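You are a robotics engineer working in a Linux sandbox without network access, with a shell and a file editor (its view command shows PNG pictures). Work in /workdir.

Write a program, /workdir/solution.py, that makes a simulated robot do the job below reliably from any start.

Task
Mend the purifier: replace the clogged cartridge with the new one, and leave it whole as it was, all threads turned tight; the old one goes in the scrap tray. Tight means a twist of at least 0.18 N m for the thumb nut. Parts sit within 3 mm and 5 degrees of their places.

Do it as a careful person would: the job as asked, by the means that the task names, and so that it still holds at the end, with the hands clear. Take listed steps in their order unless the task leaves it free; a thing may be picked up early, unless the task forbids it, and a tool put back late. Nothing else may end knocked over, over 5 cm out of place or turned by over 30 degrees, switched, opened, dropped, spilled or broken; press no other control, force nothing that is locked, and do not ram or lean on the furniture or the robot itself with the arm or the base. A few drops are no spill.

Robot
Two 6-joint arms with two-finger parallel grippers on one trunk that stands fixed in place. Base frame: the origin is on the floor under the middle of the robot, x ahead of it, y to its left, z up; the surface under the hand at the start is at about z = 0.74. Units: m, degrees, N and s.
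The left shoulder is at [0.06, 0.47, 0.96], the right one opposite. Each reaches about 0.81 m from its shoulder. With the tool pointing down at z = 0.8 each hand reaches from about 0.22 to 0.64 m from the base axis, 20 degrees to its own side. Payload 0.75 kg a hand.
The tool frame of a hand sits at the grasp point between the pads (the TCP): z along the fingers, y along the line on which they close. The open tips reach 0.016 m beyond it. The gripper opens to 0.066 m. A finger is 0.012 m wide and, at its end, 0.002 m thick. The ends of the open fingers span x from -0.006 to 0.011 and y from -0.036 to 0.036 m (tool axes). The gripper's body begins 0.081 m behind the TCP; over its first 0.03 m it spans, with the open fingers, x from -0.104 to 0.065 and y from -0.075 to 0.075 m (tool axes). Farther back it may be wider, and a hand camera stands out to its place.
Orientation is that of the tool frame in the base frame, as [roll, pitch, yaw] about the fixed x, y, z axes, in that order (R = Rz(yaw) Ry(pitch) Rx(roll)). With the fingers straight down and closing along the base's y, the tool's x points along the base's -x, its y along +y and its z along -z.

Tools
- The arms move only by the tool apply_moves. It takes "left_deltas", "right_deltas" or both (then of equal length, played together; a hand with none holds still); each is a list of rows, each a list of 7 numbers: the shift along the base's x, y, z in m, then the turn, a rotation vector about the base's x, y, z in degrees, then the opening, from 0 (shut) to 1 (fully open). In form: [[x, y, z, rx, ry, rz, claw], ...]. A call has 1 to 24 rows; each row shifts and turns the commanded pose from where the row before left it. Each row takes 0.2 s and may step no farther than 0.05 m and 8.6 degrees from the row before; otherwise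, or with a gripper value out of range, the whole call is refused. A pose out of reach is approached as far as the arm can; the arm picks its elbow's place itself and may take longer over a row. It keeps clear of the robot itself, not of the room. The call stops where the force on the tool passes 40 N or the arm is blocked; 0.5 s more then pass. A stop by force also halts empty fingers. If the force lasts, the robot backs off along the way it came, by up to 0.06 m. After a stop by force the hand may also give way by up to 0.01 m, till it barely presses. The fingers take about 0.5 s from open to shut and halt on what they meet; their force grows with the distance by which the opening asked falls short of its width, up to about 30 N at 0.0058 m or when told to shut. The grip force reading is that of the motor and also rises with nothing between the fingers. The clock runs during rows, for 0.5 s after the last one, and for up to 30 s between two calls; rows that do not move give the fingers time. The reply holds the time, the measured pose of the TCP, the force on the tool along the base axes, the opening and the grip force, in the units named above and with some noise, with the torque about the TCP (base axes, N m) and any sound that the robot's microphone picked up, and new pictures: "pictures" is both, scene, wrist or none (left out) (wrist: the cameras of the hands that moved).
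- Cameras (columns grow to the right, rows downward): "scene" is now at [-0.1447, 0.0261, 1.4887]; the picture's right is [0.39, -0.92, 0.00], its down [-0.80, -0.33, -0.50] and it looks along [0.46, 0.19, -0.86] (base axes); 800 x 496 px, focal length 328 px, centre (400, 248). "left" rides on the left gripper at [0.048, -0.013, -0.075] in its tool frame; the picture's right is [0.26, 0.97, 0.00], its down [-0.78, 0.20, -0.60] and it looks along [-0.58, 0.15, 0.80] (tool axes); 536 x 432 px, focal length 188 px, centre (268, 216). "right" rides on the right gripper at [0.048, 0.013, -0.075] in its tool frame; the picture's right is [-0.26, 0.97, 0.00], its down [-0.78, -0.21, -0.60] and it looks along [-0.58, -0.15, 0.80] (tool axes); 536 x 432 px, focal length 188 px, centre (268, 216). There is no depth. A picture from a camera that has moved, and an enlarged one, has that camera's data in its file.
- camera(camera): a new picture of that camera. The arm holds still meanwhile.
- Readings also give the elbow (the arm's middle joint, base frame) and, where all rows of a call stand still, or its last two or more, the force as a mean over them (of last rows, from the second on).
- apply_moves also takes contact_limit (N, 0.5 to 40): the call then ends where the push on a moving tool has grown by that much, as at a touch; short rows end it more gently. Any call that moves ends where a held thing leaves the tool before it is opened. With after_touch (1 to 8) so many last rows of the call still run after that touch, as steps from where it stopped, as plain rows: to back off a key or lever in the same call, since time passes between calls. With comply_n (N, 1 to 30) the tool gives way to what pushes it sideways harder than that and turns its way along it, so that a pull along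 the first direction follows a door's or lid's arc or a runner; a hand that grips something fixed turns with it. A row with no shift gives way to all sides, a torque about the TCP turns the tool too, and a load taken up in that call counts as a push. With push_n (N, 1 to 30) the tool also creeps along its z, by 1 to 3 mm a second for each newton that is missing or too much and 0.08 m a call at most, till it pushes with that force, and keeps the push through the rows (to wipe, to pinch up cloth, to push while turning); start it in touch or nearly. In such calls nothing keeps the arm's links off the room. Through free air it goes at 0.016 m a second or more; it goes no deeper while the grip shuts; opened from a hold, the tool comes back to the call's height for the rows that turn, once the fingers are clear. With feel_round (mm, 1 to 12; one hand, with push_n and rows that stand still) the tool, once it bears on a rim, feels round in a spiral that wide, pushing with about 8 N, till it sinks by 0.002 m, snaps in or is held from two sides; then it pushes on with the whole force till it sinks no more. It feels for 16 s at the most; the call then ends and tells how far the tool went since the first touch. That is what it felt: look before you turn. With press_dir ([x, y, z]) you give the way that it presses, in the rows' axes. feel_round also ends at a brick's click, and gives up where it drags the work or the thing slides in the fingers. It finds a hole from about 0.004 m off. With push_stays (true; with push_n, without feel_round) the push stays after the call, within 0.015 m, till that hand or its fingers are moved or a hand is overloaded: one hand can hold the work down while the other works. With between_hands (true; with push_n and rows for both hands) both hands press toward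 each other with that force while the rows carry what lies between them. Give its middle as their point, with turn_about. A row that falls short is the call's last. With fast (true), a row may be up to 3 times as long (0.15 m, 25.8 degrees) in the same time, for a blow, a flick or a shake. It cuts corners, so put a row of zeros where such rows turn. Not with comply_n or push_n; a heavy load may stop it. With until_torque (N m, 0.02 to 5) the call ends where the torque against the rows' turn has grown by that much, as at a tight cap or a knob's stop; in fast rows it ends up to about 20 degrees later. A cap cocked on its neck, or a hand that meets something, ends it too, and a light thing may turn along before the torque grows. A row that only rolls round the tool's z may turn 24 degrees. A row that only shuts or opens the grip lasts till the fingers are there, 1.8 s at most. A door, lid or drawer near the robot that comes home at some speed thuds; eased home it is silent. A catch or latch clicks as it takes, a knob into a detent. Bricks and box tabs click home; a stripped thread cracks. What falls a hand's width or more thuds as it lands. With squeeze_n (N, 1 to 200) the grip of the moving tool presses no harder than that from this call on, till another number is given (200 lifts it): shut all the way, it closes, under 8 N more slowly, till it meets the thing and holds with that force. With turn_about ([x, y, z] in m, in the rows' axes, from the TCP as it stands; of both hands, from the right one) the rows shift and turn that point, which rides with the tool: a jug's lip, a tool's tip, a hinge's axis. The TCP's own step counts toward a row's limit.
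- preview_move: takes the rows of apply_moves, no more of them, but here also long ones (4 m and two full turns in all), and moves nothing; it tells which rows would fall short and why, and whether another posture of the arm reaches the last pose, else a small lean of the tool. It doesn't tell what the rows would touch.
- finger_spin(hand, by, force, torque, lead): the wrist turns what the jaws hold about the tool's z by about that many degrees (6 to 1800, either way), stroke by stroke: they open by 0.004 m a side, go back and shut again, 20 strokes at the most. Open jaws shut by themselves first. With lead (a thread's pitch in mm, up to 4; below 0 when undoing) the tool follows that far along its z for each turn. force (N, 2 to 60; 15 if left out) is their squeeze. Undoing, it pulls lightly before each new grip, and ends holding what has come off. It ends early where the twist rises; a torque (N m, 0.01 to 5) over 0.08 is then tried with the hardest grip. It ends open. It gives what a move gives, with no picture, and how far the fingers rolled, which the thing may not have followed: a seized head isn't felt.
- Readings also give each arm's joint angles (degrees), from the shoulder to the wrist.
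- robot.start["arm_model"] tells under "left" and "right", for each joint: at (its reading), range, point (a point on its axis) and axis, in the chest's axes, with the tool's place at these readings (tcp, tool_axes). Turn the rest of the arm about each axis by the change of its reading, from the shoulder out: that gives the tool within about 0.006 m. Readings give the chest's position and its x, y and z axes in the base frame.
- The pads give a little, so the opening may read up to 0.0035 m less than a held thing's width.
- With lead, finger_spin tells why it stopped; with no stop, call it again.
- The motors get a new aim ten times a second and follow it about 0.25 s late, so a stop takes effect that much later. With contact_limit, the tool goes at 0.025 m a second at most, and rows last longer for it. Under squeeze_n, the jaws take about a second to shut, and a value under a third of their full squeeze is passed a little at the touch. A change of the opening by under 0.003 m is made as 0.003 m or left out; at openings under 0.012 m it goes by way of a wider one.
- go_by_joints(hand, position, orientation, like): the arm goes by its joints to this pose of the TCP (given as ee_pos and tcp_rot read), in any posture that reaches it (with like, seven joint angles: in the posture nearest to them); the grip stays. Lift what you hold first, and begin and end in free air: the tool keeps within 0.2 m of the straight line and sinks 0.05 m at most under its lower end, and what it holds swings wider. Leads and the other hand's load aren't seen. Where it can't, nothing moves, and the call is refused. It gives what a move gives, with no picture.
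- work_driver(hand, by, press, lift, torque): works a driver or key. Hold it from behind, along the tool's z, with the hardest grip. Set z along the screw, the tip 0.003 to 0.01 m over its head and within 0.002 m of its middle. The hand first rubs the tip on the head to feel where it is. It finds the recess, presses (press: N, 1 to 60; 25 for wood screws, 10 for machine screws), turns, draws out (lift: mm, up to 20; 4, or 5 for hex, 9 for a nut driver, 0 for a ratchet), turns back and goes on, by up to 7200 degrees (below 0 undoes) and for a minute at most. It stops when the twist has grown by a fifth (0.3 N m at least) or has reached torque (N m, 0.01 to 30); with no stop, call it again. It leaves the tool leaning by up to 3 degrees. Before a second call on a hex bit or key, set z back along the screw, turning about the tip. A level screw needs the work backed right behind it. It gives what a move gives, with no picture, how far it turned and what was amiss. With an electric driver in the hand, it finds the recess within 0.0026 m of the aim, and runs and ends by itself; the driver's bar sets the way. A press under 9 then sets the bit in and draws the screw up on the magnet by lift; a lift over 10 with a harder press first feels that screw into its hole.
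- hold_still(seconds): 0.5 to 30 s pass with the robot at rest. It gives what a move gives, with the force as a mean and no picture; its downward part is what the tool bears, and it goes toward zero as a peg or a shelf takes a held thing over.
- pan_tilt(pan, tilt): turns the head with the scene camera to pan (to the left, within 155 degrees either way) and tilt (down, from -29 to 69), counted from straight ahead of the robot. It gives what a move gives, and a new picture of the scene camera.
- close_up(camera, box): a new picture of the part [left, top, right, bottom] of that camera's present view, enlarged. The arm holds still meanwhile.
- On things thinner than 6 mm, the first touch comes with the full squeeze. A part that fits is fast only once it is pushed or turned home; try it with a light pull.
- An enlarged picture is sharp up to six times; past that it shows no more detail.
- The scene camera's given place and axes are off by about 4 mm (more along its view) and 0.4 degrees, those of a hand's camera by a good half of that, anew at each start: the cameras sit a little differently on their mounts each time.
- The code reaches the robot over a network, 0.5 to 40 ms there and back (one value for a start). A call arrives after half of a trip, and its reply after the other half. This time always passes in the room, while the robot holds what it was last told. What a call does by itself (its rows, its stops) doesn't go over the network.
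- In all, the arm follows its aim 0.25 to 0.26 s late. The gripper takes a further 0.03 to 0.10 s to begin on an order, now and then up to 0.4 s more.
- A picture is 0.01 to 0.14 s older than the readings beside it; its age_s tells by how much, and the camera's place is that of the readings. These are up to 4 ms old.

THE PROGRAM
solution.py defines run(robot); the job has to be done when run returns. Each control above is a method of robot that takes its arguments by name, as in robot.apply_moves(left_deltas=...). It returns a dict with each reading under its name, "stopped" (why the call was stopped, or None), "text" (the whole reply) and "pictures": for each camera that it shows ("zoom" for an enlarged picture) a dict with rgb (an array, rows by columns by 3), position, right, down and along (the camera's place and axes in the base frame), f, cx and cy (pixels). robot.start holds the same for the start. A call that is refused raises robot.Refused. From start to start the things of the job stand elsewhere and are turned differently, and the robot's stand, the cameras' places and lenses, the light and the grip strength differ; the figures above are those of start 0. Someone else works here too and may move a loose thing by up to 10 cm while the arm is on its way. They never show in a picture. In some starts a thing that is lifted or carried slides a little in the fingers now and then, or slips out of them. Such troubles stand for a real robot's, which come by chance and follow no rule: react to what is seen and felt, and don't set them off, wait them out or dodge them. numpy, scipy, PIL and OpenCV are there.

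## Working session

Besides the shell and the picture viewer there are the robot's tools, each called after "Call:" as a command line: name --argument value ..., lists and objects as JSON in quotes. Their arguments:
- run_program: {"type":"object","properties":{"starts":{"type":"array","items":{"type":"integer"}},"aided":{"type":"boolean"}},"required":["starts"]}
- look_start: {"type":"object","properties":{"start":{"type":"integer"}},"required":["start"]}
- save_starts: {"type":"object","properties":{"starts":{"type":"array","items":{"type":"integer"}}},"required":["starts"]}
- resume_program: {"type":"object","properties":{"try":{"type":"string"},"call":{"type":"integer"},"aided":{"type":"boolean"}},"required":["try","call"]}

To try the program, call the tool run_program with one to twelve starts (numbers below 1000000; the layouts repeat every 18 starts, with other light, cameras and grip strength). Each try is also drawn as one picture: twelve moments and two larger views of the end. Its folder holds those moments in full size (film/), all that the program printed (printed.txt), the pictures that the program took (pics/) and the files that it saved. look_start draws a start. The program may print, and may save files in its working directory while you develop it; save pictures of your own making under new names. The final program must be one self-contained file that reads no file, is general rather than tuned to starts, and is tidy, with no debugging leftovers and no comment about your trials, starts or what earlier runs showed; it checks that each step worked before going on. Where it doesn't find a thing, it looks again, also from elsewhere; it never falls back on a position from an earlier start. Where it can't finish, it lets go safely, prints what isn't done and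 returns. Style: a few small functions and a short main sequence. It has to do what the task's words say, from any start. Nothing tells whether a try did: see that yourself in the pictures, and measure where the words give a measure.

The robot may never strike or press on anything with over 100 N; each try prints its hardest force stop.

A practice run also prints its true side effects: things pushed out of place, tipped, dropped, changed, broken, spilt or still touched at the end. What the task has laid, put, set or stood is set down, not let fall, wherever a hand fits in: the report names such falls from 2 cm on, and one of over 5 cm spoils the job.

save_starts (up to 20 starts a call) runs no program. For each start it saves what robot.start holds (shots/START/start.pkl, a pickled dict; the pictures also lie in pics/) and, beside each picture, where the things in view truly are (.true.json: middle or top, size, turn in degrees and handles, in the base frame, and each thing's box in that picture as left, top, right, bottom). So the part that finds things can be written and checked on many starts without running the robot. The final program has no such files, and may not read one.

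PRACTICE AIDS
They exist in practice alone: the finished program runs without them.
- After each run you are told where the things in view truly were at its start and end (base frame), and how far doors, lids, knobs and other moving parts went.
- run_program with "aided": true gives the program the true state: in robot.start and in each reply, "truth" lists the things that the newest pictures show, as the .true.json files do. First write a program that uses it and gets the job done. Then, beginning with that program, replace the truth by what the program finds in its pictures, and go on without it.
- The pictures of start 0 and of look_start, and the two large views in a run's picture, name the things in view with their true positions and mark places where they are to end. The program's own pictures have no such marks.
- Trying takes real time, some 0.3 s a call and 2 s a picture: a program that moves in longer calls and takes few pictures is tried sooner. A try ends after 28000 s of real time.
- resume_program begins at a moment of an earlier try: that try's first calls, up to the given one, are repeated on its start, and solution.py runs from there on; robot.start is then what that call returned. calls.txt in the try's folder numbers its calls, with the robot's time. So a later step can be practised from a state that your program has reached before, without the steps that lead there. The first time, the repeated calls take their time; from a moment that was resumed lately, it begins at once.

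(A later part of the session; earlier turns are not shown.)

```bash
cd /workdir && wc -l part1.py part2.py part3.py harness.py && cat part1.py
```

```text
  217 part1.py
  278 part2.py
  589 part3.py
   79 harness.py
 1163 total
"""Replace the clogged cartridge of a water purifier, guided by the hand cameras."""
import cv2
import numpy as np
from scipy import ndimage
from scipy.optimize import least_squares
from scipy.spatial import ConvexHull
from scipy.spatial.transform import Rotation

UP = np.array([0.0, 0.0, 1.0])
JOINTS = [0, 1, 3, 4, 5, 6]
FRICTION = np.radians([0.06, 0.72, 0.5, 0.1, 0.22, 0.1])
SAG = np.radians([0.0, -0.8, -0.85, 0.0, 0.22, 0.0])
OPEN = 0.066
TABLE = 0.74
ROD = 0.142


class Trouble(Exception):
    """A step did not work."""


def unit(v):
    return v / np.linalg.norm(v, axis=-1, keepdims=True)


def turn(rotvec):
    return Rotation.from_rotvec(rotvec).as_matrix()


def rotvec(R):
    return Rotation.from_matrix(R).as_rotvec()


def align(a, b):
    """The least turn that brings direction a onto direction b."""
    normal = np.cross(a, b)
    return turn(unit(normal + 1e-12) * np.arctan2(np.linalg.norm(normal), a @ b))


def tool_axes(heading, lean=0.0):
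    """Fingers down, camera behind them as seen along the heading, tips leaning forward."""
    return Rotation.from_euler("yz", [-lean, heading]).as_matrix() @ np.diag([-1.0, 1.0, -1.0])


def camera_axes(picture):
    return turn(rotvec(np.stack([picture["right"], picture["down"], picture["along"]], 1)))


class Arm:
    """One arm, moved in true coordinates: its readings plus calibrated joint offsets."""

    def __init__(self, robot, side):
        self.robot, self.side = robot, side
        self.sign = 1 if side == "left" else -1
        model, chest = robot.start["arm_model"][side], np.array(robot.start["chest position"])
        self.axes = unit(np.array(model["axis"])[JOINTS])
        self.points = np.array(model["point"])[JOINTS] + chest
        self.home = np.radians(model["at"])[JOINTS]
        self.limits = np.radians(model["range"])[JOINTS]
        self.home_pose = np.array(model["tcp"]) + chest, turn(rotvec(np.array(model["tool_axes"]).T))
        self.offsets, self.claw, self.load = np.zeros(6), 1.0, None
        self.note(robot.start)
        self.aim, self.sag = self.read + SAG, SAG
        p, R = self.fk(self.read)[:2]
        picture = robot.start["pictures"][side]
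        self.given_eye, self.eye_axes = (picture["position"] - p) @ R, R.T @ camera_axes(picture)
        self.eye = self.given_eye

    def fk(self, q):
        """Tool position, tool axes and Jacobian at these joint angles."""
        R, t, axes, points = np.eye(3), np.zeros(3), [], []
        for axis, point, r in zip(self.axes, self.points, turn(self.axes * (q - self.home)[:, None])):
            axes.append(R @ axis)
            points.append(R @ point + t)
            R, t = R @ r, t + R @ (point - r @ point)
        p = R @ self.home_pose[0] + t
        return p, R @ self.home_pose[1], np.r_[np.cross(axes, p - np.array(points)).T, np.transpose(axes)]

    def ik(self, p, R, q):
        for _ in range(40):
            here, axes, J = self.fk(q)
            step = np.linalg.solve(J.T @ J + 2e-5 * np.eye(6), J.T @ np.r_[p - here, rotvec(R @ axes.T)])
            q = q + step / max(1.0, np.abs(step).max() / 0.3)
            q[2] = max(q[2], np.radians(6))
            if np.abs(step).max() < 1e-5:
                break
        return q

    def note(self, reply):
        self.reply, self.width = reply, reply[self.side + "_width"]
        R = Rotation.from_euler("xyz", reply[self.side + "_tcp_rot"], degrees=True).as_matrix()
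        self.read = self.ik(np.array(reply[self.side + "_ee_pos"]), R,
                            np.radians(reply[self.side + "_joint angles"])[JOINTS])

    @property
    def pose(self):
        return self.fk(self.read + self.offsets)[:2]

    def bearing(self, p):
        out = p - self.points[1]
        return np.arctan2(out[1], out[0])

    def spare_reach(self, p, R):
        """How much farther the wrist could go before the elbow is too straight to steer well."""
        return 0.59 - np.linalg.norm(p - 0.2 * R[..., 2] - self.points[1], axis=-1)

    def solve(self, p, R):
        """Joint angles for this pose, with the wrist unflipped and its roll in range."""
        q = np.array([-self.sign * self.bearing(p - 0.2 * R[:, 2]), 0.3, 1.4, 1.6 * (R[2, 2] > -0.5), 1.4, 0.0])
        axes = self.fk(q)[1]
        q[5] = -self.sign * np.arctan2(R[:, 0] @ axes[:, 1], R[:, 0] @ axes[:, 0])
        q = self.ik(p, R, q)
        q[5] = (q[5] + np.pi) % (2 * np.pi) - np.pi
        return q

    def move(self, p, R, step=0.035, rest=1, touch=False, **options):
        """Go in a straight line, leading each joint by its friction so that none hangs back."""
        start = q = self.read
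        p0, swing = self.pose[0], self.solve(p, R) - self.offsets - start
        axes = [self.fk(start + self.offsets + share * swing)[1] for share in np.linspace(0, 1, 9)]
        turned = 8 * max(np.linalg.norm(rotvec(a @ b.T)) for a, b in zip(axes, axes[1:]))
        count = int(np.ceil(max(np.linalg.norm(p - p0) / step, turned / 0.11, 1)))
        lag, rows, aim = self.aim - self.sag - q, [], self.fk(self.aim)
        for share in np.arange(1, count + 1) / count:
            axes = self.fk(start + self.offsets + share * swing)[1]
            new = self.ik(p0 + share * (p - p0), axes, q + self.offsets) - self.offsets
            way = np.sign(new - q) * (np.abs(new - q) * count > 6e-4)
            lag = np.where(way == 0, 0.8 * np.clip(lag, -FRICTION, FRICTION), way * FRICTION)
            q, before, aim = new, aim, self.fk(new + lag + self.sag)
            row = np.r_[aim[0] - before[0], np.degrees(rotvec(aim[1] @ before[1].T))]
            parts = int(max(np.linalg.norm(row[:3]) / 0.049, np.linalg.norm(row[3:]) / 8.5)) + 1
            rows += [[*row / parts, self.claw]] * parts
        self.aim = q + lag + self.sag
        if self.play(rows + [[0, 0, 0, 0, 0, 0, self.claw]] * rest, **options) and not touch:
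            self.learn(np.sign(self.read - start) * (np.abs(self.read - start) > 0.008))
        return not self.reply["stopped"]

    def learn(self, way):
        """After a move through free air, explain how far the joints trail: by sag, or by a misjudged command."""
        seen = self.aim - self.sag - self.read
        error = 0.7 * (seen - np.where(way == 0, np.clip(seen, -FRICTION, FRICTION), way * FRICTION))
        self.sag, self.aim = self.sag + error * (SAG != 0), self.aim - error * (SAG == 0)

    @property
    def twist(self):
        """The wrist's roll in degrees, anticlockwise as seen from behind the hand."""
        return self.sign * np.degrees(self.read[5])

    def roll(self, degrees, step=23.0, **options):
        """Turn the last joint alone."""
        count = int(abs(degrees) / step) + 1
        row = [0, 0, 0, *(-self.fk(self.aim)[1][:, 2] * degrees / count), self.claw]
        self.aim = self.aim + np.radians([0, 0, 0, 0, 0, self.sign * degrees])
        return self.play([row] * count, **options)

    def play(self, rows, **options):
        """Run these rows; false if they were stopped."""
        for first in range(0, len(rows), 24):
            some = np.array(rows[first:first + 24], float).tolist()
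            self.note(self.robot.apply_moves(**{self.side + "_deltas": some}, **options))
            if self.reply["stopped"] or "push_n" in options:
                self.aim = self.read + self.sag
            if self.load and self.width < self.load.width - 0.006:
                raise Trouble(f"the {self.load.name} slipped out of the fingers")
            if self.reply["stopped"]:
                return False
        return True

    def settle(self, p, R, within=0.001, tries=5):
        """Move, and correct until the readings say that the tool is there."""
        for _ in range(tries):
            self.move(p, R)
            if np.linalg.norm((self.pose[0] - p) @ R * [1, 1, 0.35]) < within:
                return True
        return False

    def grip(self, width, **options):
        self.claw = float(np.clip(width / OPEN, 0, 1))
        self.play([[0, 0, 0, 0, 0, 0, self.claw]], **options)

    def look(self, at=None, around=0.0):
        """A picture of the hand camera, enlarged on these points and what is around them if there are any."""
        if at is None:
            return View(self, self.robot.camera(camera=self.side)["pictures"][self.side])
        whole = self.robot.start["pictures"][self.side]
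        p, R = self.pose
        seen = (np.atleast_2d(at) - p - R @ self.eye) @ R @ self.eye_axes
        scale = whole["f"] / np.maximum(seen[:, 2:], 0.02)
        uv = seen[:, :2] * scale + [whole["cx"], whole["cy"]]
        low, high = (uv - around * scale).min(0), (uv + around * scale).max(0)
        size = np.array(whole["rgb"].shape[1::-1])
        half = size / 2 * np.clip(1.25 * ((high - low) / size).max(), 0.25, 0.8)
        middle = np.clip((low + high) / 2, half, size - half)
        box = np.r_[middle - half, middle + half].round().astype(int).tolist()
        return View(self, self.robot.close_up(camera=self.side, box=box)["pictures"]["zoom"])

    def travel(self, p, R):
        """Rise above all that stands on the table, go across and come down to this pose."""
        here, axes = self.pose
        height = TABLE + 0.165 + (max(self.load.in_hand[0][2], 0.018) if self.load else 0.018)
        for spot, tool in ((here, axes), (p, R)):
            if spot[2] < height - 0.005 and np.linalg.norm((p - here)[:2]) > 0.015:
                self.go(self.within_reach(np.r_[spot[:2], height], tool), tool)
        self.go(p, R)

    def within_reach(self, p, R):
        inward = unit((self.points[1] - p) * [1, 1, 0])
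        while self.spare_reach(p, R) < 0:
            p = p + 0.002 * inward
        return p

    def go(self, p, R, **options):
        if not self.move(p, R, **options):
            raise Trouble(f"the {self.side} arm was stopped: {self.reply['stopped']}")

    def withdraw(self):
        self.travel(np.array([0.28, 0.34 * self.sign, 1.06]), tool_axes(0))
```

```bash
cd /workdir && cat part2.py
```

```text
class View:
    """A hand camera's picture, with the camera's calibrated place."""

    def __init__(self, arm, picture):
        self.arm, self.rgb, self.width = arm, picture["rgb"], arm.width
        self.f, self.centre = picture["f"], np.array([picture["cx"], picture["cy"]]) - 0.5
        R = camera_axes(picture) @ arm.eye_axes.T
        self.read = arm.ik(picture["position"] - R @ arm.given_eye, R, arm.read)
        self.place()
        self.log = np.log(cv2.GaussianBlur(self.rgb.astype(np.float32), (0, 0), 1.0) + 15)
        self.slopes = [cv2.Sobel(self.log, -1, *order) / 8 for order in ((1, 0), (0, 1))]

    def place(self):
        self.tcp, self.tool = self.arm.fk(self.read + self.arm.offsets)[:2]
        self.eye, self.axes = self.tcp + self.tool @ self.arm.eye, self.tool @ self.arm.eye_axes

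    def pixel(self, X):
        seen = (X - self.eye) @ self.axes
        return seen[..., :2] / np.maximum(seen[..., 2:], 1e-3) * self.f + self.centre

    def sample(self, image, uv):
        uv = uv.astype(np.float32)
        return cv2.remap(image, uv[..., 0], uv[..., 1], cv2.INTER_LINEAR)

    def edge(self, uv, normal):
        """Colour change across an edge, for rows of pixels with one normal to a row."""
        gx, gy = (self.sample(slope, uv) for slope in self.slopes)
        return np.linalg.norm(gx * normal[:, None, :1] + gy * normal[:, None, 1:], axis=-1)

    def shows(self, X):
        """Which points lie in the picture and not behind a finger."""
        uv = self.pixel(X)
        shown = np.all((uv > 3) & (uv < np.array(self.rgb.shape[1::-1]) - 4), axis=-1)
        for side in (1, -1):
            start, end = (((P - self.tcp) @ self.tool) * [1, side, 1] - [0, self.width / 2, 0] for P in (X, self.eye))
            a, b = (P @ FINGER_PLANES[:, :3].T + FINGER_PLANES[:, 3] - 0.0008 for P in (start, end))
            share = a / (a - b + 1e-12)
            enter = np.where(a > b, share, 0).max(-1).clip(0)
            leave = np.where(a < b, share, 1).min(-1)
            shown &= enter >= leave
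        return shown


FINGER = np.array([(8.7, 0, 16), (-1, 0, 16), (8.7, 2.6, 16), (-1, 2.6, 16), (-26, 6, -50), (-26, 30, -50),
                   (22, 6, -45), (22, 29, -45), (33, 6, -55), (33, 30, -55), (-26, 6, -74), (22, 6, -72),
                   (-26, 34, -74), (22, 34, -72)]) / 1000
FINGER_PLANES = ConvexHull(FINGER).equations


class Shape:
    """A round thing: solid cylinders (radius, foot, top) and the rims (radius, height) that show as edges."""

    def __init__(self, solids, rims, sides=()):
        self.solids, self.rims, self.sides = (
            np.reshape(rows, (-1, size)) / 1000 for rows, size in ((solids, 3), (rims, 2), (sides, 3)))

    def under(self, other, height):
        """This shape with another one set on it at that height."""
        return Shape(*(1000 * np.r_[mine, its + height * (np.arange(its.shape[1]) > 0)] for mine, its in
                       ((self.solids, other.solids), (self.rims, other.rims), (self.sides, other.sides))))

    def hides(self, P, eye):
        d = eye - P
        hidden = np.zeros(len(P), bool)
        for radius, foot, top in self.solids:
            t0, t1 = np.sort([(foot + 2e-4 - P[:, 2]) / d[:, 2], (top - 2e-4 - P[:, 2]) / d[:, 2]], 0).clip(0, 1)
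            t = np.clip(-(P * d)[:, :2].sum(1) / (d * d)[:, :2].sum(1), t0, t1)
            hidden |= (t1 > t0) & (np.linalg.norm((P + t[:, None] * d)[:, :2], axis=1) < radius - 2e-4)
        return hidden

    def outline(self, eye):
        """Points and directions of the edges that show from this eye, in the thing's own axes."""
        P, T = [], []
        for radius, height in self.rims:
            a = np.linspace(0, 2 * np.pi, int(24 + radius * 2500), endpoint=False)
            P.append(np.c_[radius * np.cos(a), radius * np.sin(a), 0 * a + height])
            T.append(np.c_[-np.sin(a), np.cos(a), 0 * a])
        for radius, foot, top in self.sides:
            z = np.arange(foot + 0.001, top, 0.003)
            for a in np.arctan2(eye[1], eye[0]) + np.array([1, -1]) * np.arccos(min(1, radius / np.hypot(*eye[:2]))):
                P.append(np.c_[0 * z + radius * np.cos(a), 0 * z + radius * np.sin(a), z])
                T.append(np.tile(UP, (len(z), 1)))
        P, T = np.concatenate(P), np.concatenate(T)
        keep = ~self.hides(P, eye)
        return P[keep], T[keep]


def trace(view, shape, p, R, cover=None):
    """The shape's visible edge points at this pose, their pixels and their normals in the picture."""
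    P, T = shape.outline((view.eye - p) @ R)
    X, T = P @ R.T + p, T @ R.T
    keep = view.shows(X)
    if cover:
        keep &= ~cover[0].hides((X - cover[1]) @ cover[2], (view.eye - cover[1]) @ cover[2])
    return with_normals(view, X[keep], T[keep])


def with_normals(view, X, T):
    uv = view.pixel(X)
    along = unit(view.pixel(X + 1e-4 * T) - uv + 1e-12)
    return X, uv, np.c_[-along[:, 1], along[:, 0]]


def best_shifts(view, uv, normal, reach):
    """Scores and shifts in the picture, in pixels, that lay these edge points best on real edges."""
    steps = np.arange(-reach, reach + 0.1, 2.0)
    shifts = np.stack(np.meshgrid(steps, steps), -1).reshape(-1, 2)
    strength = view.edge(uv[::2, None] + shifts, normal[::2])
    score = (strength / (strength + 0.04)).mean(0).reshape(len(steps), -1)
    score = (score * (score == ndimage.maximum_filter(score, 5))).ravel()
    return [(score[best], shifts[best]) for best in np.argsort(-score)[:3]]


def edge_offsets(view, uv, normal, spread):
    """How far the nearest real edge lies from each point, and how much to trust it."""
    steps = np.arange(-2.5 * spread - 1, 2.5 * spread + 1.1, 0.5)
    strength = view.edge(uv[:, None] + steps[:, None] * normal[:, None], normal)
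    a, b, c = strength[:, :-2], strength[:, 1:-1], strength[:, 2:]
    peak = (b > a) & (b >= c)
    offset = np.where(peak, steps[1:-1] + 0.25 * (a - c) / np.minimum(a - 2 * b + c, -1e-9), 0)
    weight = peak * b ** 2 / (b ** 2 + 0.03 ** 2) * np.exp(-0.5 * (offset / spread) ** 2)
    weight /= np.maximum(weight.sum(1, keepdims=True), 1)
    return (weight * offset).sum(1) / (weight.sum(1) + 1e-9), weight.sum(1)


def refine(view, shape, p, R, slack, cover=None):
    """Pull a pose onto the picture's edges; slack is how far its place and tilt may be off."""
    p0, R0 = p, R
    for spread in (5, 4, 3, 3, 2, 2, 1.5, 1, 1, 1):
        X, uv, normal = trace(view, shape, p, R, cover)
        if len(X) < 20:
            return 0.0, p0, R0
        offset, weight = edge_offsets(view, uv, normal, spread)
        moves = list(np.eye(3)) + [np.cross(axis, X - p) for axis in R.T[:2]]
        J = np.stack([((view.pixel(X + 1e-5 * move) - uv) * normal).sum(1) / 1e-5 for move in moves], 1)
        gone = np.r_[p - p0, (rotvec(R @ R0.T) @ R)[:2]]
        A = J.T * weight / spread ** 2
        step = np.linalg.solve(A @ J + np.diag(slack ** -2.0), A @ offset - gone / slack ** 2)
        p, R = p + step[:3], turn(R[:, :2] @ step[3:]) @ R
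    return weight.mean(), p, R


def fit(view, shape, p, R=np.eye(3), reach=0.01, depth=0.003, tilt=0.001, cover=None):
    """Quality, foot point and axes of a shape that stands within reach of this pose and about at its level."""
    level = UP if view.tool[2, 2] < -0.7 else view.tool[:, 2]
    middle = p + R[:, 2] * shape.rims[:, 1].mean()
    ray = middle - view.eye
    scale = ray @ view.axes[:, 2] / view.f
    slack = np.r_[0.02 + (depth - 0.02) * np.abs(level), tilt * np.ones(2)]
    steps = int(min(depth * shape.rims[:, 0].max() / scale / abs(ray @ level) + 0.5, 3))
    starts = []
    for stretch in 1 + np.arange(-steps, steps + 1) / max(steps, 1) * depth / (ray @ level):
        X, uv, normal = trace(view, shape, p + (stretch - 1) * ray, R, cover)
        for score, shift in best_shifts(view, uv, normal, min(reach / scale, 80)) if len(X) >= 20 else []:
            moved = ray + view.axes[:, :2] @ shift * scale
            starts.append((score, p + moved * stretch * (ray @ level) / (moved @ level) - ray))
    starts.sort(key=lambda start: -start[0])
    fits = [refine(view, shape, start, R, slack, cover) for _, start in starts[:4]]
    return max(fits, key=lambda found: found[0], default=(0.0, p, R))


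def calibrate_camera(arm):
    """Find where the camera sits on the hand, from the outlines of the open fingertips."""
    p, R = arm.pose
    view = arm.look(p + 0.008 * R[:, 2], 0.031)
    lines = [((8.7, 0, 16), (-9.6, 0, 0)), ((-0.9, 0, 16), (-7.8, 2.1, -22)), ((8.7, 2.6, 16), (4.5, 9.3, -22))]
    share = np.linspace(0.08, 0.92, 14)[:, None]
    P = np.concatenate([((a + share * d) / 1000 + [0, arm.width / 2, 0]) * [1, s, 1] for s in (1, -1) for a, d in lines])
    T = np.repeat([unit(np.multiply(d, [1, s, 1])) for s in (1, -1) for _, d in lines], len(share), 0)
    for spread in (0, 10, 6, 4, 3, 2, 1.5, 1):
        X, uv, normal = with_normals(view, P @ view.tool.T + view.tcp, T @ view.tool.T)
        if spread:
            offset, weight = edge_offsets(view, uv, normal, spread)
            weight = weight * view.edge((uv + offset[:, None] * normal)[:, None], normal)[:, 0].clip(0, 0.1) * 10
        else:
            offset, weight = normal @ best_shifts(view, uv, normal, 40)[0][1], np.ones(len(X))
        J = np.stack([((view.pixel(X - 1e-5 * axis) - uv) * normal).sum(1) / 1e-5 for axis in view.tool.T], 1)
        arm.eye = arm.eye + np.linalg.solve(J.T * weight @ J + np.eye(3) * 1e5, J.T * weight @ offset)
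        view.place()
    return weight.mean()


def calibrate_joints(arm, sights):
    """Find the joint offsets under which all these sights show one upright purifier on the table."""
    seen = [(view.read, (p + 0.13 * R[:, 2] - view.tcp) @ view.tool, R[:, 2] @ view.tool) for view, p, R in sights]

    def misfit(x):
        errors = [x[:6] / np.radians([1.0, 1.0, 1.0, 3.0, 3.0, 2.0]), [(x[8] - TABLE) / 0.003]]
        for read, top, axis in seen:
            p, R = arm.fk(read + x[:6])[:2]
            errors += [(p + R @ top - x[6:] - 0.13 * UP) / 0.0004, (R @ axis)[:2] / 0.002]
        return np.concatenate(errors)

    x = least_squares(misfit, np.r_[arm.offsets, sights[0][1]], loss="soft_l1", x_scale=0.01).x
    arm.offsets = x[:6]
    for view, _, _ in sights:
        view.place()
    return x[6:]


CLOSED = [(62, 0, 19), (59, 0, 22), (29, 22, 130.5), (27.5, 130, 132), (14, 137, 147)]
FOOT = Shape(CLOSED, [(62, 19), (59, 22)])
HEAD = Shape(CLOSED, [(29, 122), (29, 130.5), (4.2, 147)], [(29, 122, 130.5)])
WHOLE = FOOT.under(HEAD, 0)
ARC = np.linspace(0, np.pi, 17)
SPOUT = np.r_[[(14.5, 46, z) for z in range(30, 105, 10)],
              np.c_[43.5 - 29 * np.cos(ARC), 46 + 0 * ARC, 111 + 26.5 * np.sin(ARC)]] / 1000


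def fit_whole(view, near):
    """The closed purifier as seen through a camera whose tilt is not known yet."""
    foot, head = (fit(view, shape, near, reach=0.03, depth=0.01)[1] for shape in (FOOT, HEAD))
    return refine(view, WHOLE, foot, align(UP, head + 0.13 * UP - foot), np.array([0.02, 0.02, 0.02, 0.1, 0.1]))


def find_spout(views, foot):
    """The spout's path from the purifier's foot: the turn at which edges run along it rather than across."""
    def score(path):
        X, T, total = path + foot, unit(np.gradient(path, axis=0)), 0.0
        for view in views:
            keep = view.shows(X) & ~WHOLE.hides(path, view.eye - foot)
            if keep.any():
                _, uv, normal = with_normals(view, X[keep], T[keep])
                half = 0.004 * view.f / ((X[keep] - view.eye) @ view.axes[:, 2:])
                band = uv[:, None] + normal[:, None] * (half * np.linspace(-1, 1, 13))[..., None]
                along = (view.edge(band, normal) - view.edge(band, normal[:, ::-1] * [1, -1])).mean(1)
                total += (along / (np.abs(along) + 0.05)).sum()
        return total

    return max((SPOUT @ turn(UP * yaw).T for yaw in np.radians(np.arange(0, 360, 3))), key=score)


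CELL = 0.005
GRID = np.stack(np.meshgrid(np.arange(0.15, 0.7, CELL), np.arange(-0.6, 0.6, CELL), [TABLE], indexing="ij"), -1)[:, :, 0]


def from_above(view, height=0.0):
    """Which cells show at this height, and how much redder, bluer and lighter than the table they are."""
    X = GRID + UP * height
    shown = view.shows(X)
    red, green, blue = np.moveaxis(view.sample(view.log, view.pixel(X)), -1, 0)
    tint = np.stack([red - green, blue - green, green])
    if not shown.any():
        return shown, *tint
    wood = shown & (tint[1] <= np.percentile(tint[1][shown], 45))
    return shown, *(tint - np.median(tint[:, wood], axis=1)[:, None, None])


def blur(values, shown, size):
    return ndimage.gaussian_filter(1.0 * values * shown, size / CELL) / (ndimage.gaussian_filter(1.0 * shown, size / CELL) + 1e-3)


def patches(view, radius, height):
    """Points of the table over which something of about this size stands out, the clearest first."""
    shown, red, blue, light = from_above(view, height)
    odd = ((np.abs(blue) > 0.14) | (light < -0.7)) & (red < 0.25)
    score = (blur(odd, shown, 0.5 * radius) - blur(odd, shown, 1.5 * radius)) * shown
    peaks = (score == ndimage.maximum_filter(score, 7)) & (score > 0.2)
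    return GRID[peaks][np.argsort(-score[peaks])]


def room_on_table(views):
    """For each cell, how far the bare table reaches around it."""
    bare = np.zeros(GRID.shape[:2], bool)
    for view in views:
        shown, red, blue, light = from_above(view)
        bare |= shown & (blur(red, shown, 0.005) < 0.05) & (np.abs(blur(blue, shown, 0.004)) < 0.12) & (light > -0.6)
    return ndimage.distance_transform_edt(np.pad(ndimage.binary_opening(bare), 1))[1:-1, 1:-1] * CELL


def tray_middle(view):
    """The middle of the red tray's floor, and how much of the tray shows around it."""
    shown, red, _, _ = from_above(view, 0.02)
    inside = ndimage.distance_transform_edt(ndimage.binary_closing(shown & (red > 0.25))) * CELL
    best = np.unravel_index(ndimage.gaussian_filter(inside, 2).argmax(), inside.shape)
    return GRID[best] + UP * 0.004, inside[best]
```

```bash
cd /workdir && cat part3.py
```

```text
BASE = Shape([(62, 0, 19), (59, 0, 22), (35, 22, 30), (4, 30, 142)], [(62, 19), (59, 22)])
NUT = Shape([(8.5, 0, 5), (13.5, 5, 15)], [(13.6, 14), (12.7, 15), (4, 15), (13.6, 5)], [(13.7, 5, 14)])
HOUSING = Shape([(29, 0, 108.5), (27.5, 108, 110)], [(29, 100), (29, 108.5), (27.5, 110), (4.75, 110), (29, 0)],
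                [(29, 0, 108.5)])
BLOCK = Shape([(20, 0, 22)], [(20, 22), (20, 0), (4.75, 20.5), (6.25, 22)], [(20, 0, 22)])
RING = Shape([(17, 0, 8)], [(17, 8), (17, 0), (5.8, 8)])
CARTRIDGE = Shape([(20, 0, 4), (19, 4, 56), (20, 56, 60)],
                  [(20, 60), (20, 56), (20, 4), (20, 0), (6.25, 60), (6.25, 0)], [(19, 4, 56)])
LOOKOUTS = [(0.31, 0.10, 0.0), (0.36, 0.22, 0.2), (0.33, 0.34, 0.0), (0.40, 0.40, 0.1), (0.28, 0.22, -0.1)]
MEETING = np.array([0.31, 0.0, 1.03])
SEEN = 0.42


class Part:
    """A part: its height on the purifier, the height at which the pads take it, and where it is now."""

    def __init__(self, name, shape, seat, hold, pad_x=0.003):
        self.name, self.shape, self.seat, self.hold = name, shape, seat, hold
        self.radius, _, self.height = shape.solids.max(0)
        self.width, self.opening = 2 * self.radius, min(2 * self.radius + 0.016, OPEN)
        self.pad = np.array([pad_x, 0.0, 0.010])
        self.foot, self.axes, self.spot = None, np.eye(3), None
        self.in_hand, self.lean = None, 0.0

    @property
    def middle(self):
        return self.foot + self.axes[:, 2] * self.height / 2

    @property
    def lying(self):
        return abs(self.axes[2, 2]) < 0.5

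    def tcp(self, R):
        return self.foot + self.axes[:, 2] * self.hold - R @ self.pad

    def flip(self):
        self.foot, self.axes = self.foot + self.axes[:, 2] * self.height, self.axes * [1, -1, -1]

    def ride(self, arm):
        """Take the pose that the hand gives it."""
        p, R = arm.pose
        self.foot, self.axes = p + R @ self.in_hand[0], R @ self.in_hand[1]

    def sit_in(self, arm):
        p, R = arm.pose
        self.in_hand = (self.foot - p) @ R, R.T @ self.axes


class Bench:
    """What is known of the table and the things on it."""

    def __init__(self, robot):
        self.arms = [Arm(robot, "left"), Arm(robot, "right")]
        self.body = Part("purifier", FOOT, 0.0, 0.0)
        self.nut = Part("thumb nut", NUT, 0.132, 0.013, pad_x=0.0)
        self.housing = Part("housing with its lid", HOUSING, 0.022, 0.094)
        self.block = Part("carbon block", BLOCK, 0.098, 0.0115)
        self.ring = Part("centring ring", RING, 0.090, 0.010)
        self.old = Part("clogged cartridge", CARTRIDGE, 0.030, 0.045)
        self.new = Part("new cartridge", CARTRIDGE, 0.030, 0.045)
        self.stack = [self.old, self.ring, self.block, self.housing, self.nut]
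        self.loose = []
        self.worker = self.spout = self.room = self.tray = None
        self.lean = 0.0

    def nearest_arm(self, p):
        return min(self.arms, key=lambda arm: np.linalg.norm(p - arm.points[1]))

    def other(self, arm):
        return self.arms[arm is self.arms[0]]

    def holder(self, part):
        return next((arm for arm in self.arms if arm.load is part), None)

    def shape(self):
        """The purifier with the parts that are on it now; the nut, which travels on its thread, only hides."""
        shape = BASE
        for part in self.stack:
            shape = shape.under(Shape([(14, 0, 25)], []) if part is self.nut else part.shape, part.seat)
        return shape

    def obstacles(self):
        """Upright cylinders as x, y, radius and top."""
        rows = [(*self.body.foot[:2], radius, TABLE + top) for radius, _, top in self.shape().solids]
        rows += [(x, y, 0.008, z + 0.005) for x, y, z in self.spout[8::2] + self.body.foot]
        rows += [(*part.middle[:2], part.radius + 0.015 * part.lying, part.foot[2] + part.height) for part in self.loose]
        return np.array(rows)


def hand_points(opening):
    """Points on the fingers and on the underside of the gripper's body, in tool axes."""
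    finger = np.concatenate([np.linspace(FINGER[a], FINGER[b], 7) for a, b in ((2, 9), (3, 5), (0, 8), (1, 4), (5, 9))])
    finger = finger + [0, opening / 2, 0]
    x, y = np.meshgrid(np.linspace(-0.104, 0.065, 11), np.linspace(-0.075, 0.075, 10))
    return np.r_[finger, finger * [1, -1, 1], np.c_[x.ravel(), y.ravel(), np.full(x.size, -0.078)]]


def posture(bench, arm, part, point, lean, rise=0.06, headings=None):
    """The margin and the tool axes of the best way to bring the pads to this point and lift them from it."""
    if headings is None:
        headings = arm.bearing(point) + np.radians(np.arange(-135, 136, 15))
    R = np.array([tool_axes(heading, lean) for heading in headings])
    p = point - R @ part.pad
    things = bench.obstacles()
    things = things[np.linalg.norm(things[:, :2] - point[:2], axis=1) > 0.02]
    X = (hand_points(part.opening) @ R.transpose(0, 2, 1) + p[:, None])[:, :, None]
    clear = np.maximum(np.linalg.norm(X[..., :2] - things[:, :2], axis=-1) - things[:, 2], X[..., 2] - things[:, 3])
    spare = np.minimum(arm.spare_reach(p, R), arm.spare_reach(p + UP * rise, R))
    awkward = np.abs((headings - arm.bearing(point) + np.pi) % (2 * np.pi) - np.pi)
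    margin = np.minimum(clear.min((1, 2)), spare + 0.01).clip(max=0.025) - 0.003 * awkward - (awkward > 2.6)
    return margin.max(), R[margin.argmax()]


def rod_posture(bench, part, lean):
    point = bench.body.foot + UP * (part.seat + part.hold)
    return posture(bench, bench.worker, part, point, lean, ROD + 0.01 - part.seat)


def free_spot(bench, part, lean, booked=()):
    """The place on the bare table where the working hand has the most room for this part."""
    arm, best = bench.worker, (-1.0, None)
    others = [(other, other.middle) for other in bench.loose] + [(other, other.spot) for other in booked]
    for spot, room in zip(GRID[::2, ::2].reshape(-1, 3), bench.room[::2, ::2].ravel()):
        margins = [0.025, room - part.radius - 0.015, spot[0] - 0.225, 0.25 * (0.60 - spot[0]),
                   np.linalg.norm(spot - arm.points[1]) - 0.31]
        for other, place in others:
            gap = 0.055 if {part, other} == {bench.housing, bench.block} else 0.02
            margins.append(np.linalg.norm((spot - place)[:2]) - part.radius - other.radius - gap)
        penalty = 0.02 * np.linalg.norm(spot - arm.points[1])
        if min(margins) - penalty > max(best[0], -0.03):
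            margin = min(*margins, posture(bench, arm, part, spot + UP * part.hold, lean, 0.165)[0])
            best = max(best, (margin - penalty, spot), key=lambda option: option[0])
    if best[0] < -0.025:
        raise Trouble(f"there is no room for the {part.name}")
    return best[1]


def wide_views(bench, arm, near=None, count=len(LOOKOUTS)):
    """Pictures of the table from one place after another, the first from over this point."""
    poses = [(np.array([x, y * arm.sign, 1.06]), tool_axes(0, lean)) for x, y, lean in LOOKOUTS[:count]]
    if near is not None:
        R = tool_axes(arm.bearing(near))
        poses.insert(0, (arm.within_reach(np.r_[near[:2], 1.03] + 0.02 * R[:, 0], R), R))
    for p, R in poses:
        arm.travel(p, R)
        yield arm.look()


def lies(part, point):
    """The poses in which a part may rest over this point of the table, each with the slack of its tilt."""
    yield point + UP * 0.004, np.eye(3), 0.003
    if part.shape is CARTRIDGE:
        for heading in np.radians(np.arange(0, 180, 30)):
            axis = np.array([np.cos(heading), np.sin(heading), 0])
            yield point + UP * part.radius - axis * part.height / 2, np.c_[UP, np.cross(axis, UP), axis], (0.2, 0.003)


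def find(bench, part):
    """Search the table for a part, with one hand's camera and then the other's; the arm that found it."""
    first = bench.arms[0] if part.foot is None else bench.nearest_arm(part.foot)
    known = [other for other in [bench.body] + bench.loose if other is not part and other.foot is not None]
    for arm in (first, bench.other(first)):
        bench.other(arm).withdraw()
        for view in wide_views(bench, arm, part.foot):
            points = [point for point in patches(view, part.radius, min(part.height / 2, 0.03))
                      if all(np.linalg.norm((point - other.middle)[:2]) > other.radius + 0.015 for other in known)]
            for point in points[:4]:
                close = arm.look(point + UP * 0.03, part.radius + 0.04)
                quality, foot, axes = max((fit(close, part.shape, p, R, 0.025, 0.008, tilt) for p, R, tilt in lies(part, point)),
                                          key=lambda found: found[0])
                if quality > 0.6:
                    part.foot, part.axes = foot, axes
                    return arm
    raise Trouble(f"the {part.name} is nowhere to be seen")


def find_tray(bench):
    for arm in bench.arms[::-1]:
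        for view in wide_views(bench, arm, bench.tray):
            middle, inside = tray_middle(view)
            if inside > 0.045:
                bench.tray = middle
                return arm.withdraw()
        arm.withdraw()
    raise Trouble("the scrap tray is nowhere to be seen")


def calibrate(bench, arm):
    """Look at the closed purifier from four sides and fit the arm's joint offsets to what shows."""
    foot, views = bench.body.foot, []
    for back, side, height in ((0.07, 0.0, 0.27), (0.04, 0.6, 0.22), (0.04, -0.6, 0.22), (0.03, 0.0, 0.2)):
        R = tool_axes(arm.bearing(foot) + side)
        p = arm.within_reach(foot + UP * height + (back + 0.02) * R[:, 0], R)
        arm.travel(p, R)
        arm.play([[0, 0, 0, 0, 0, 0, arm.claw]])
        views.append(arm.look([foot + UP * 0.02, foot + UP * 0.13], 0.07))
        sights = [(view, *fit_whole(view, foot)) for view in views]
        sights = [(view, p, R) for view, quality, p, R in sights if quality > 0.5]
        if sights:
            foot = calibrate_joints(arm, sights)
        for view in views:
            view.place()
    if len(sights) < 2:
        raise Trouble("the purifier does not show clearly")
    return foot, views


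def survey(bench):
    """Calibrate both arms on the purifier, then find the free table, the tray and the new cartridge."""
    for arm in sorted(bench.arms, key=lambda arm: -arm.sign * arm.pose[0][1]):
        arm.withdraw()
    for arm in bench.arms:
        calibrate_camera(arm)
    find(bench, bench.body)
    bench.worker = bench.nearest_arm(bench.body.foot)
    for arm in (bench.other(bench.worker), bench.worker):
        bench.other(arm).withdraw()
        foot, views = calibrate(bench, arm)
    bench.body.foot, bench.spout = foot, find_spout(views, foot)
    bench.nut.foot = foot + UP * bench.nut.seat
    leans = np.radians([0, 6, 12, 18, 24])
    bench.lean = max(leans, key=lambda lean: min(rod_posture(bench, bench.housing, lean)[0], 0.012) - 0.001 * lean)
    bench.room = room_on_table(list(wide_views(bench, bench.worker, count=3)))
    bench.worker.withdraw()
    find_tray(bench)
    find(bench, bench.new)
    bench.loose.append(bench.new)


def see_purifier(bench, reach=0.006):
    """Correct the purifier's place at the height of the rod's tip; it slides easily."""
    arm, body, cover = bench.worker, bench.body, None
    if arm.load:
        arm.load.ride(arm)
        cover = arm.load.shape, arm.load.foot, arm.load.axes
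    view = arm.look([body.foot + UP * 0.02, body.foot + UP * 0.08], 0.06)
    quality, foot, axes = fit(view, bench.shape(), body.foot, reach=reach, depth=0.002, tilt=0.004, cover=cover)
    if quality > SEEN:
        body.foot = foot + (axes[:, 2] - UP) * 0.13
        for part in bench.stack:
            part.foot = np.r_[body.foot[:2], part.foot[2] if part is bench.nut else body.foot[2] + part.seat]
    return quality > SEEN


def see(bench, arm, part, reach, depth=0.003, tilt=0.003):
    """Correct a part's pose from a new picture; false if it is not there."""
    if part in bench.stack and part is not bench.nut:
        return see_purifier(bench, reach)
    view = arm.look([part.foot, part.foot + part.axes[:, 2] * part.height], part.radius + reach)
    quality, foot, axes = fit(view, part.shape, part.foot, part.axes, reach, depth, tilt)
    if quality > SEEN:
        part.foot, part.axes = foot, axes
    return quality > SEEN


def see_held(bench, arm):
    """Measure how the load sits between the fingers; it may have slid."""
    part = arm.load
    part.ride(arm)
    if see(bench, arm, part, 0.004, 0.003, 0.15 * part.height):
        part.sit_in(arm)


def close_on(bench, arm, part):
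    """Shut the fingers and make sure by their gap that they hold this part."""
    arm.grip(0)
    if not -0.0045 < arm.width - part.width < 0.002:
        raise Trouble(f"the fingers missed the {part.name}")
    part.sit_in(arm)
    part.in_hand[0][1] = -part.in_hand[1][1, 2] * part.hold
    arm.load = part
    for group in (bench.stack, bench.loose):
        if part in group:
            group.remove(part)


def let_go(arm):
    part, arm.load = arm.load, None
    part.ride(arm)
    arm.grip(part.opening)


def grasp_posture(bench, arm, part):
    if part in bench.stack:
        part.lean = bench.lean
        return rod_posture(bench, part, part.lean)[1]
    if not part.lying:
        part.lean = bench.lean * (arm is bench.worker and part is not bench.nut)
        return posture(bench, arm, part, part.foot + UP * part.hold, part.lean)[1]
    part.lean, axis = 0.0, part.axes[:, 2]
    heading = np.arctan2(axis[1], axis[0])
    R = posture(bench, arm, part, part.middle, 0.0, headings=heading + np.array([0, np.pi]))[1]
    if R[:, 0] @ axis > 0:
        part.flip()
    return R


def pick(bench, arm, part):
    """Come down on a part, looking at it on the way, take it and lift it clear."""
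    on_rod = part in bench.stack
    if on_rod:
        part.foot = bench.body.foot + UP * part.seat
    arm.grip(part.opening)
    for back, reach in ((0.10, 0.025), (0.032, 0.006)):
        R = grasp_posture(bench, arm, part)
        arm.travel(arm.within_reach(part.tcp(R) - back * R[:, 2], R), R)
        if not see(bench, arm, part, reach, tilt=(0.1, 0.003) if part.lying else 0.003):
            find(bench, bench.body if on_rod else part)
            raise Trouble(f"the {part.name} was not where it had been")
    R = grasp_posture(bench, arm, part) if part.lying else R
    for back in (0.016, 0.0):
        arm.go(part.tcp(R) - back * R[:, 2], R, step=0.006)
    close_on(bench, arm, part)
    rise = ROD + 0.01 - part.seat if on_rod else 0.03
    arm.go(arm.pose[0] + UP * rise, R, step=0.008, touch=True)


def hand_over(bench, giver):
    """Pass a cartridge to the other hand, which takes it by the free end; that hand."""
    part, taker = giver.load, bench.other(giver)
    across = abs(part.in_hand[1][2, 2]) < 0.5
    toward = np.array([0.0, giver.sign, 0.0])
    taker.withdraw()
    taker.grip(OPEN)
    sideways = [tool_axes(-arm.sign * np.pi / 2, np.pi / 2) @ turn(UP * arm.sign * roll)
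                for arm, roll in ((giver, -np.pi / 2), (taker, np.pi))]
    R = tool_axes(giver.sign * np.pi / 2) if across else sideways[0]
    R = align(R @ part.in_hand[1][:, 2], toward) @ R
    giver.travel(MEETING - toward * part.height / 2 - R @ part.in_hand[0], R)
    part.ride(giver)
    part.flip()
    for back, reach, depth in ((0.11, 0.03, 0.02), (0.06, 0.008, 0.005), (0.032, 0.005, 0.003)):
        R = align(sideways[1][:, 2], -part.axes[:, 2]) @ sideways[1]
        taker.go(part.tcp(R) - back * R[:, 2], R, rest=2)
        if not see(bench, taker, part, reach, depth, 0.05):
            raise Trouble(f"the {taker.side} hand does not see the {part.name} that it is to take")
    for back in (0.016, 0.0):
        taker.go(part.tcp(R) - back * R[:, 2], R, step=0.006)
    close_on(bench, taker, part)
    giver.load, part.lean = None, 0.0
    giver.grip(OPEN)
    p, R = giver.pose
    giver.go(p - 0.07 * R[:, 2], R, step=0.012)
    giver.withdraw()
    return taker


def upright(part, R):
    """These tool axes, turned so that the held part stands straight."""
    return align(R @ part.in_hand[1][:, 2], UP) @ R


def lower(arm, foot, R, beyond):
    """Let the load down in short steps till something bears it; how far above this point its foot is then."""
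    goal = foot - R @ arm.load.in_hand[0]
    for z in np.arange(arm.pose[0][2] - 0.004, goal[2] - beyond, -0.004):
        if not arm.move(np.r_[goal[:2], z], R, touch=True) or arm.pose[0][2] - z > 0.0028:
            break
    return arm.pose[0][2] - goal[2]


def set_down(bench, arm, spot):
    """Stand the load on this spot, let go, and look that it stands."""
    part = arm.load
    R = posture(bench, arm, part, spot + UP * part.hold, part.lean)[1]
    arm.travel(spot + UP * 0.035 - R @ part.in_hand[0], R)
    see_held(bench, arm)
    R = upright(part, R)
    arm.go(spot + UP * 0.009 - R @ part.in_hand[0], R, step=0.007)
    lower(arm, spot, R, 0.016)
    arm.move(arm.pose[0], R, touch=True)
    let_go(arm)
    part.axes = np.eye(3)
    bench.loose.append(part)
    arm.go(arm.pose[0] - 0.045 * R[:, 2], R, step=0.01)
    if not see(bench, arm, part, 0.006):
        raise Trouble(f"the {part.name} does not stand where it was put")


def park(bench, part):
    set_down(bench, bench.worker, bench.block.foot + UP * bench.block.height if part is bench.ring else part.spot)


def book_spots(bench):
    booked = []
    for part in (bench.block, bench.housing, bench.nut):
        part.spot = free_spot(bench, part, bench.lean * (part is not bench.nut), booked)
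        booked.append(part)


def make_ready(bench, part):
    """Stand a cartridge that lies on its side, or that is out of reach, before the working hand."""
    if not part.lying and posture(bench, bench.worker, part, part.foot + UP * part.hold, bench.lean)[0] > 0:
        return
    arm = bench.nearest_arm(part.foot)
    bench.other(arm).withdraw()
    pick(bench, arm, part)
    arm = hand_over(bench, arm)
    if arm is not bench.worker:
        hand_over(bench, arm)
    set_down(bench, bench.worker, free_spot(bench, part, 0.0))


def scrap(bench, part):
    """Stand the old cartridge in the tray, with whichever hand reaches there."""
    arm = bench.holder(part)
    if arm is not bench.nearest_arm(bench.tray):
        arm = hand_over(bench, arm)
    for view in wide_views(bench, arm, bench.tray - 0.06 * unit((bench.tray - arm.points[1]) * [1, 1, 0])):
        middle, inside = tray_middle(view)
        if inside > 0.04:
            bench.tray = middle
            set_down(bench, arm, middle)
            return arm.withdraw()
    raise Trouble("the scrap tray is nowhere to be seen")


def over_rod(bench, R, stages):
    """Bring the load's hole over the rod, down through these heights of its foot; the tool axes for it."""
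    arm, part = bench.worker, bench.worker.load
    arm.travel(arm.within_reach(bench.body.foot + UP * (ROD + 0.025) - R @ part.in_hand[0], R), R)
    see_held(bench, arm)
    R = upright(part, R)
    for height, reach in zip(stages, (0.025, 0.004, 0.004)):
        if not see_purifier(bench, reach):
            raise Trouble("the purifier was not where it had been")
        arm.go(bench.body.foot + UP * height - R @ part.in_hand[0], R, step=0.006)
    return R


def thread(bench, part):
    """Slide the held part down the rod to its seat, feeling for the hole where it catches."""
    arm = bench.worker
    catch = ROD - 0.094 * (part is bench.housing)
    R = over_rod(bench, rod_posture(bench, part, part.lean)[1], (ROD + 0.014, catch + 0.012, catch + 0.005))
    seat = bench.body.foot + UP * part.seat
    for _ in range(5):
        if lower(arm, seat, R, 0.008) < 0.003:
            break
        arm.play([[0, 0, 0, 0, 0, 0, 0]] * 3, push_n=6, feel_round=4, press_dir=[0, 0, -1])
        part.ride(arm)
        seat = np.r_[part.foot[:2], seat[2]]
    else:
        raise Trouble(f"the {part.name} does not go down the rod")
    arm.move(arm.pose[0], R, touch=True)
    let_go(arm)
    bench.stack.append(part)
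    arm.go(arm.pose[0] + UP * max(0.04, TABLE + ROD + 0.025 - arm.pose[0][2]), R, step=0.012)
    if not see_purifier(bench):
        raise Trouble(f"the {part.name} does not sit on the purifier")


def grip_nut(bench, twist):
    """Roll the open hand to this twist, centre it on the nut and close it."""
    arm, nut = bench.worker, bench.nut
    arm.roll(twist - arm.twist)
    see_purifier(bench)
    see(bench, arm, nut, 0.003, 0.002)
    R = tool_axes(arm.bearing(nut.foot) + np.radians(twist))
    arm.settle(nut.tcp(R), R, tries=4)
    arm.grip(0)
    if not -0.0045 < arm.width - nut.width < 0.002:
        raise Trouble("the fingers missed the thumb nut")
    return R


def hover_over_nut(bench):
    arm, nut = bench.worker, bench.nut
    R = tool_axes(arm.bearing(nut.foot))
    arm.grip(nut.opening)
    arm.travel(arm.within_reach(nut.tcp(R) + UP * 0.05, R), R)
    if not see_purifier(bench, 0.025):
        find(bench, bench.body)
        raise Trouble("the purifier was not where it had been")
    arm.go(nut.tcp(R) + UP * 0.014, R, step=0.008)
    arm.go(nut.tcp(R), R, step=0.006)


def unscrew(bench):
    """Turn the nut off, stroke by stroke, till it follows a light pull."""
    arm, nut = bench.worker, bench.nut
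    hover_over_nut(bench)
    for _ in range(16):
        R = grip_nut(bench, -160)
        nut.sit_in(arm)
        arm.roll(320)
        nut.foot = nut.foot + UP * 0.0011
        if nut.foot[2] > bench.body.foot[2] + ROD - 0.0025:
            p, R = arm.pose[0], tool_axes(arm.bearing(nut.foot) + np.radians(arm.twist))
            arm.move(p + UP * 0.009, R, step=0.004, touch=True)
            if arm.pose[0][2] - p[2] > 0.006:
                arm.load = nut
                bench.stack.remove(nut)
                return
            arm.move(p, R, touch=True)
        arm.grip(nut.opening)
    raise Trouble("the thumb nut does not come off")


def start_nut(bench, nut):
    """Set the held nut on the rod's tip and give it its first turn."""
    arm = bench.worker
    R = over_rod(bench, tool_axes(arm.bearing(bench.body.foot) + np.radians(160)), (ROD + 0.01, ROD + 0.004))
    lower(arm, bench.body.foot + UP * ROD, R, 0.01)
    arm.roll(-160 - arm.twist, step=12)
    let_go(arm)
    nut.axes = np.eye(3)
    bench.stack.append(nut)


def tighten(bench):
    arm, nut = bench.worker, bench.nut
    for _ in range(16):
        grip_nut(bench, 160)
        near = nut.foot[2] < bench.body.foot[2] + nut.seat + 0.0025
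        if not arm.roll(-160 - arm.twist, step=6 if near else 23, until_torque=0.2):
            for _ in range(20):
                if arm.reply[arm.side + "_moment"][2] > 0.3 or arm.twist < -170:
                    break
                arm.roll(-2)
            arm.grip(nut.opening)
            return
        nut.foot = nut.foot - UP * 0.0011
        arm.grip(nut.opening)
    raise Trouble("the thumb nut does not get tight")


def recover(bench, part):
    """After a mishap: note where a lost part must have gone, and get the empty hands clear."""
    for arm in bench.arms:
        if arm.load and arm.width < arm.load.width - 0.006:
            let_go(arm)
            on_rod = np.linalg.norm((part.foot - bench.body.foot)[:2]) < 0.008 and part.foot[2] < TABLE + ROD
            (bench.stack if on_rod else bench.loose).append(part)
            part.foot, part.axes = np.r_[part.foot[:2], TABLE + part.seat * on_rod], np.eye(3)
        if not arm.load:
            arm.grip(max(part.opening, arm.width))
        p, R = arm.pose
        arm.move(arm.within_reach(p - 0.05 * R[:, 2], R), R, step=0.012, touch=True)


def persist(bench, part, step):
    """Run a step, and try it again after a mishap."""
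    for _ in range(4):
        try:
            return step()
        except Trouble as trouble:
            print("Trying again:", trouble)
            recover(bench, part)
    raise Trouble(f"gave up on the {part.name}")


def carry(bench, part, deliver):
    def step():
        if not bench.holder(part):
            if part is bench.nut and part in bench.stack:
                unscrew(bench)
            else:
                if part.shape is CARTRIDGE and part in bench.loose:
                    make_ready(bench, part)
                pick(bench, bench.worker, part)
        deliver(bench, part)
    persist(bench, part, step)


def mend(bench):
    survey(bench)
    persist(bench, bench.new, lambda: make_ready(bench, bench.new))
    bench.other(bench.worker).withdraw()
    book_spots(bench)
    for part in (bench.nut, bench.housing, bench.block, bench.ring):
        carry(bench, part, park)
    carry(bench, bench.old, scrap)
    for part in (bench.new, bench.ring, bench.block, bench.housing):
        carry(bench, part, thread)
    carry(bench, bench.nut, start_nut)
    tighten(bench)


def run(robot):
    bench = Bench(robot)
    try:
        mend(bench)
    except Trouble as trouble:
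        print("Not finished:", trouble)
    for arm in bench.arms:
        arm.withdraw()
```

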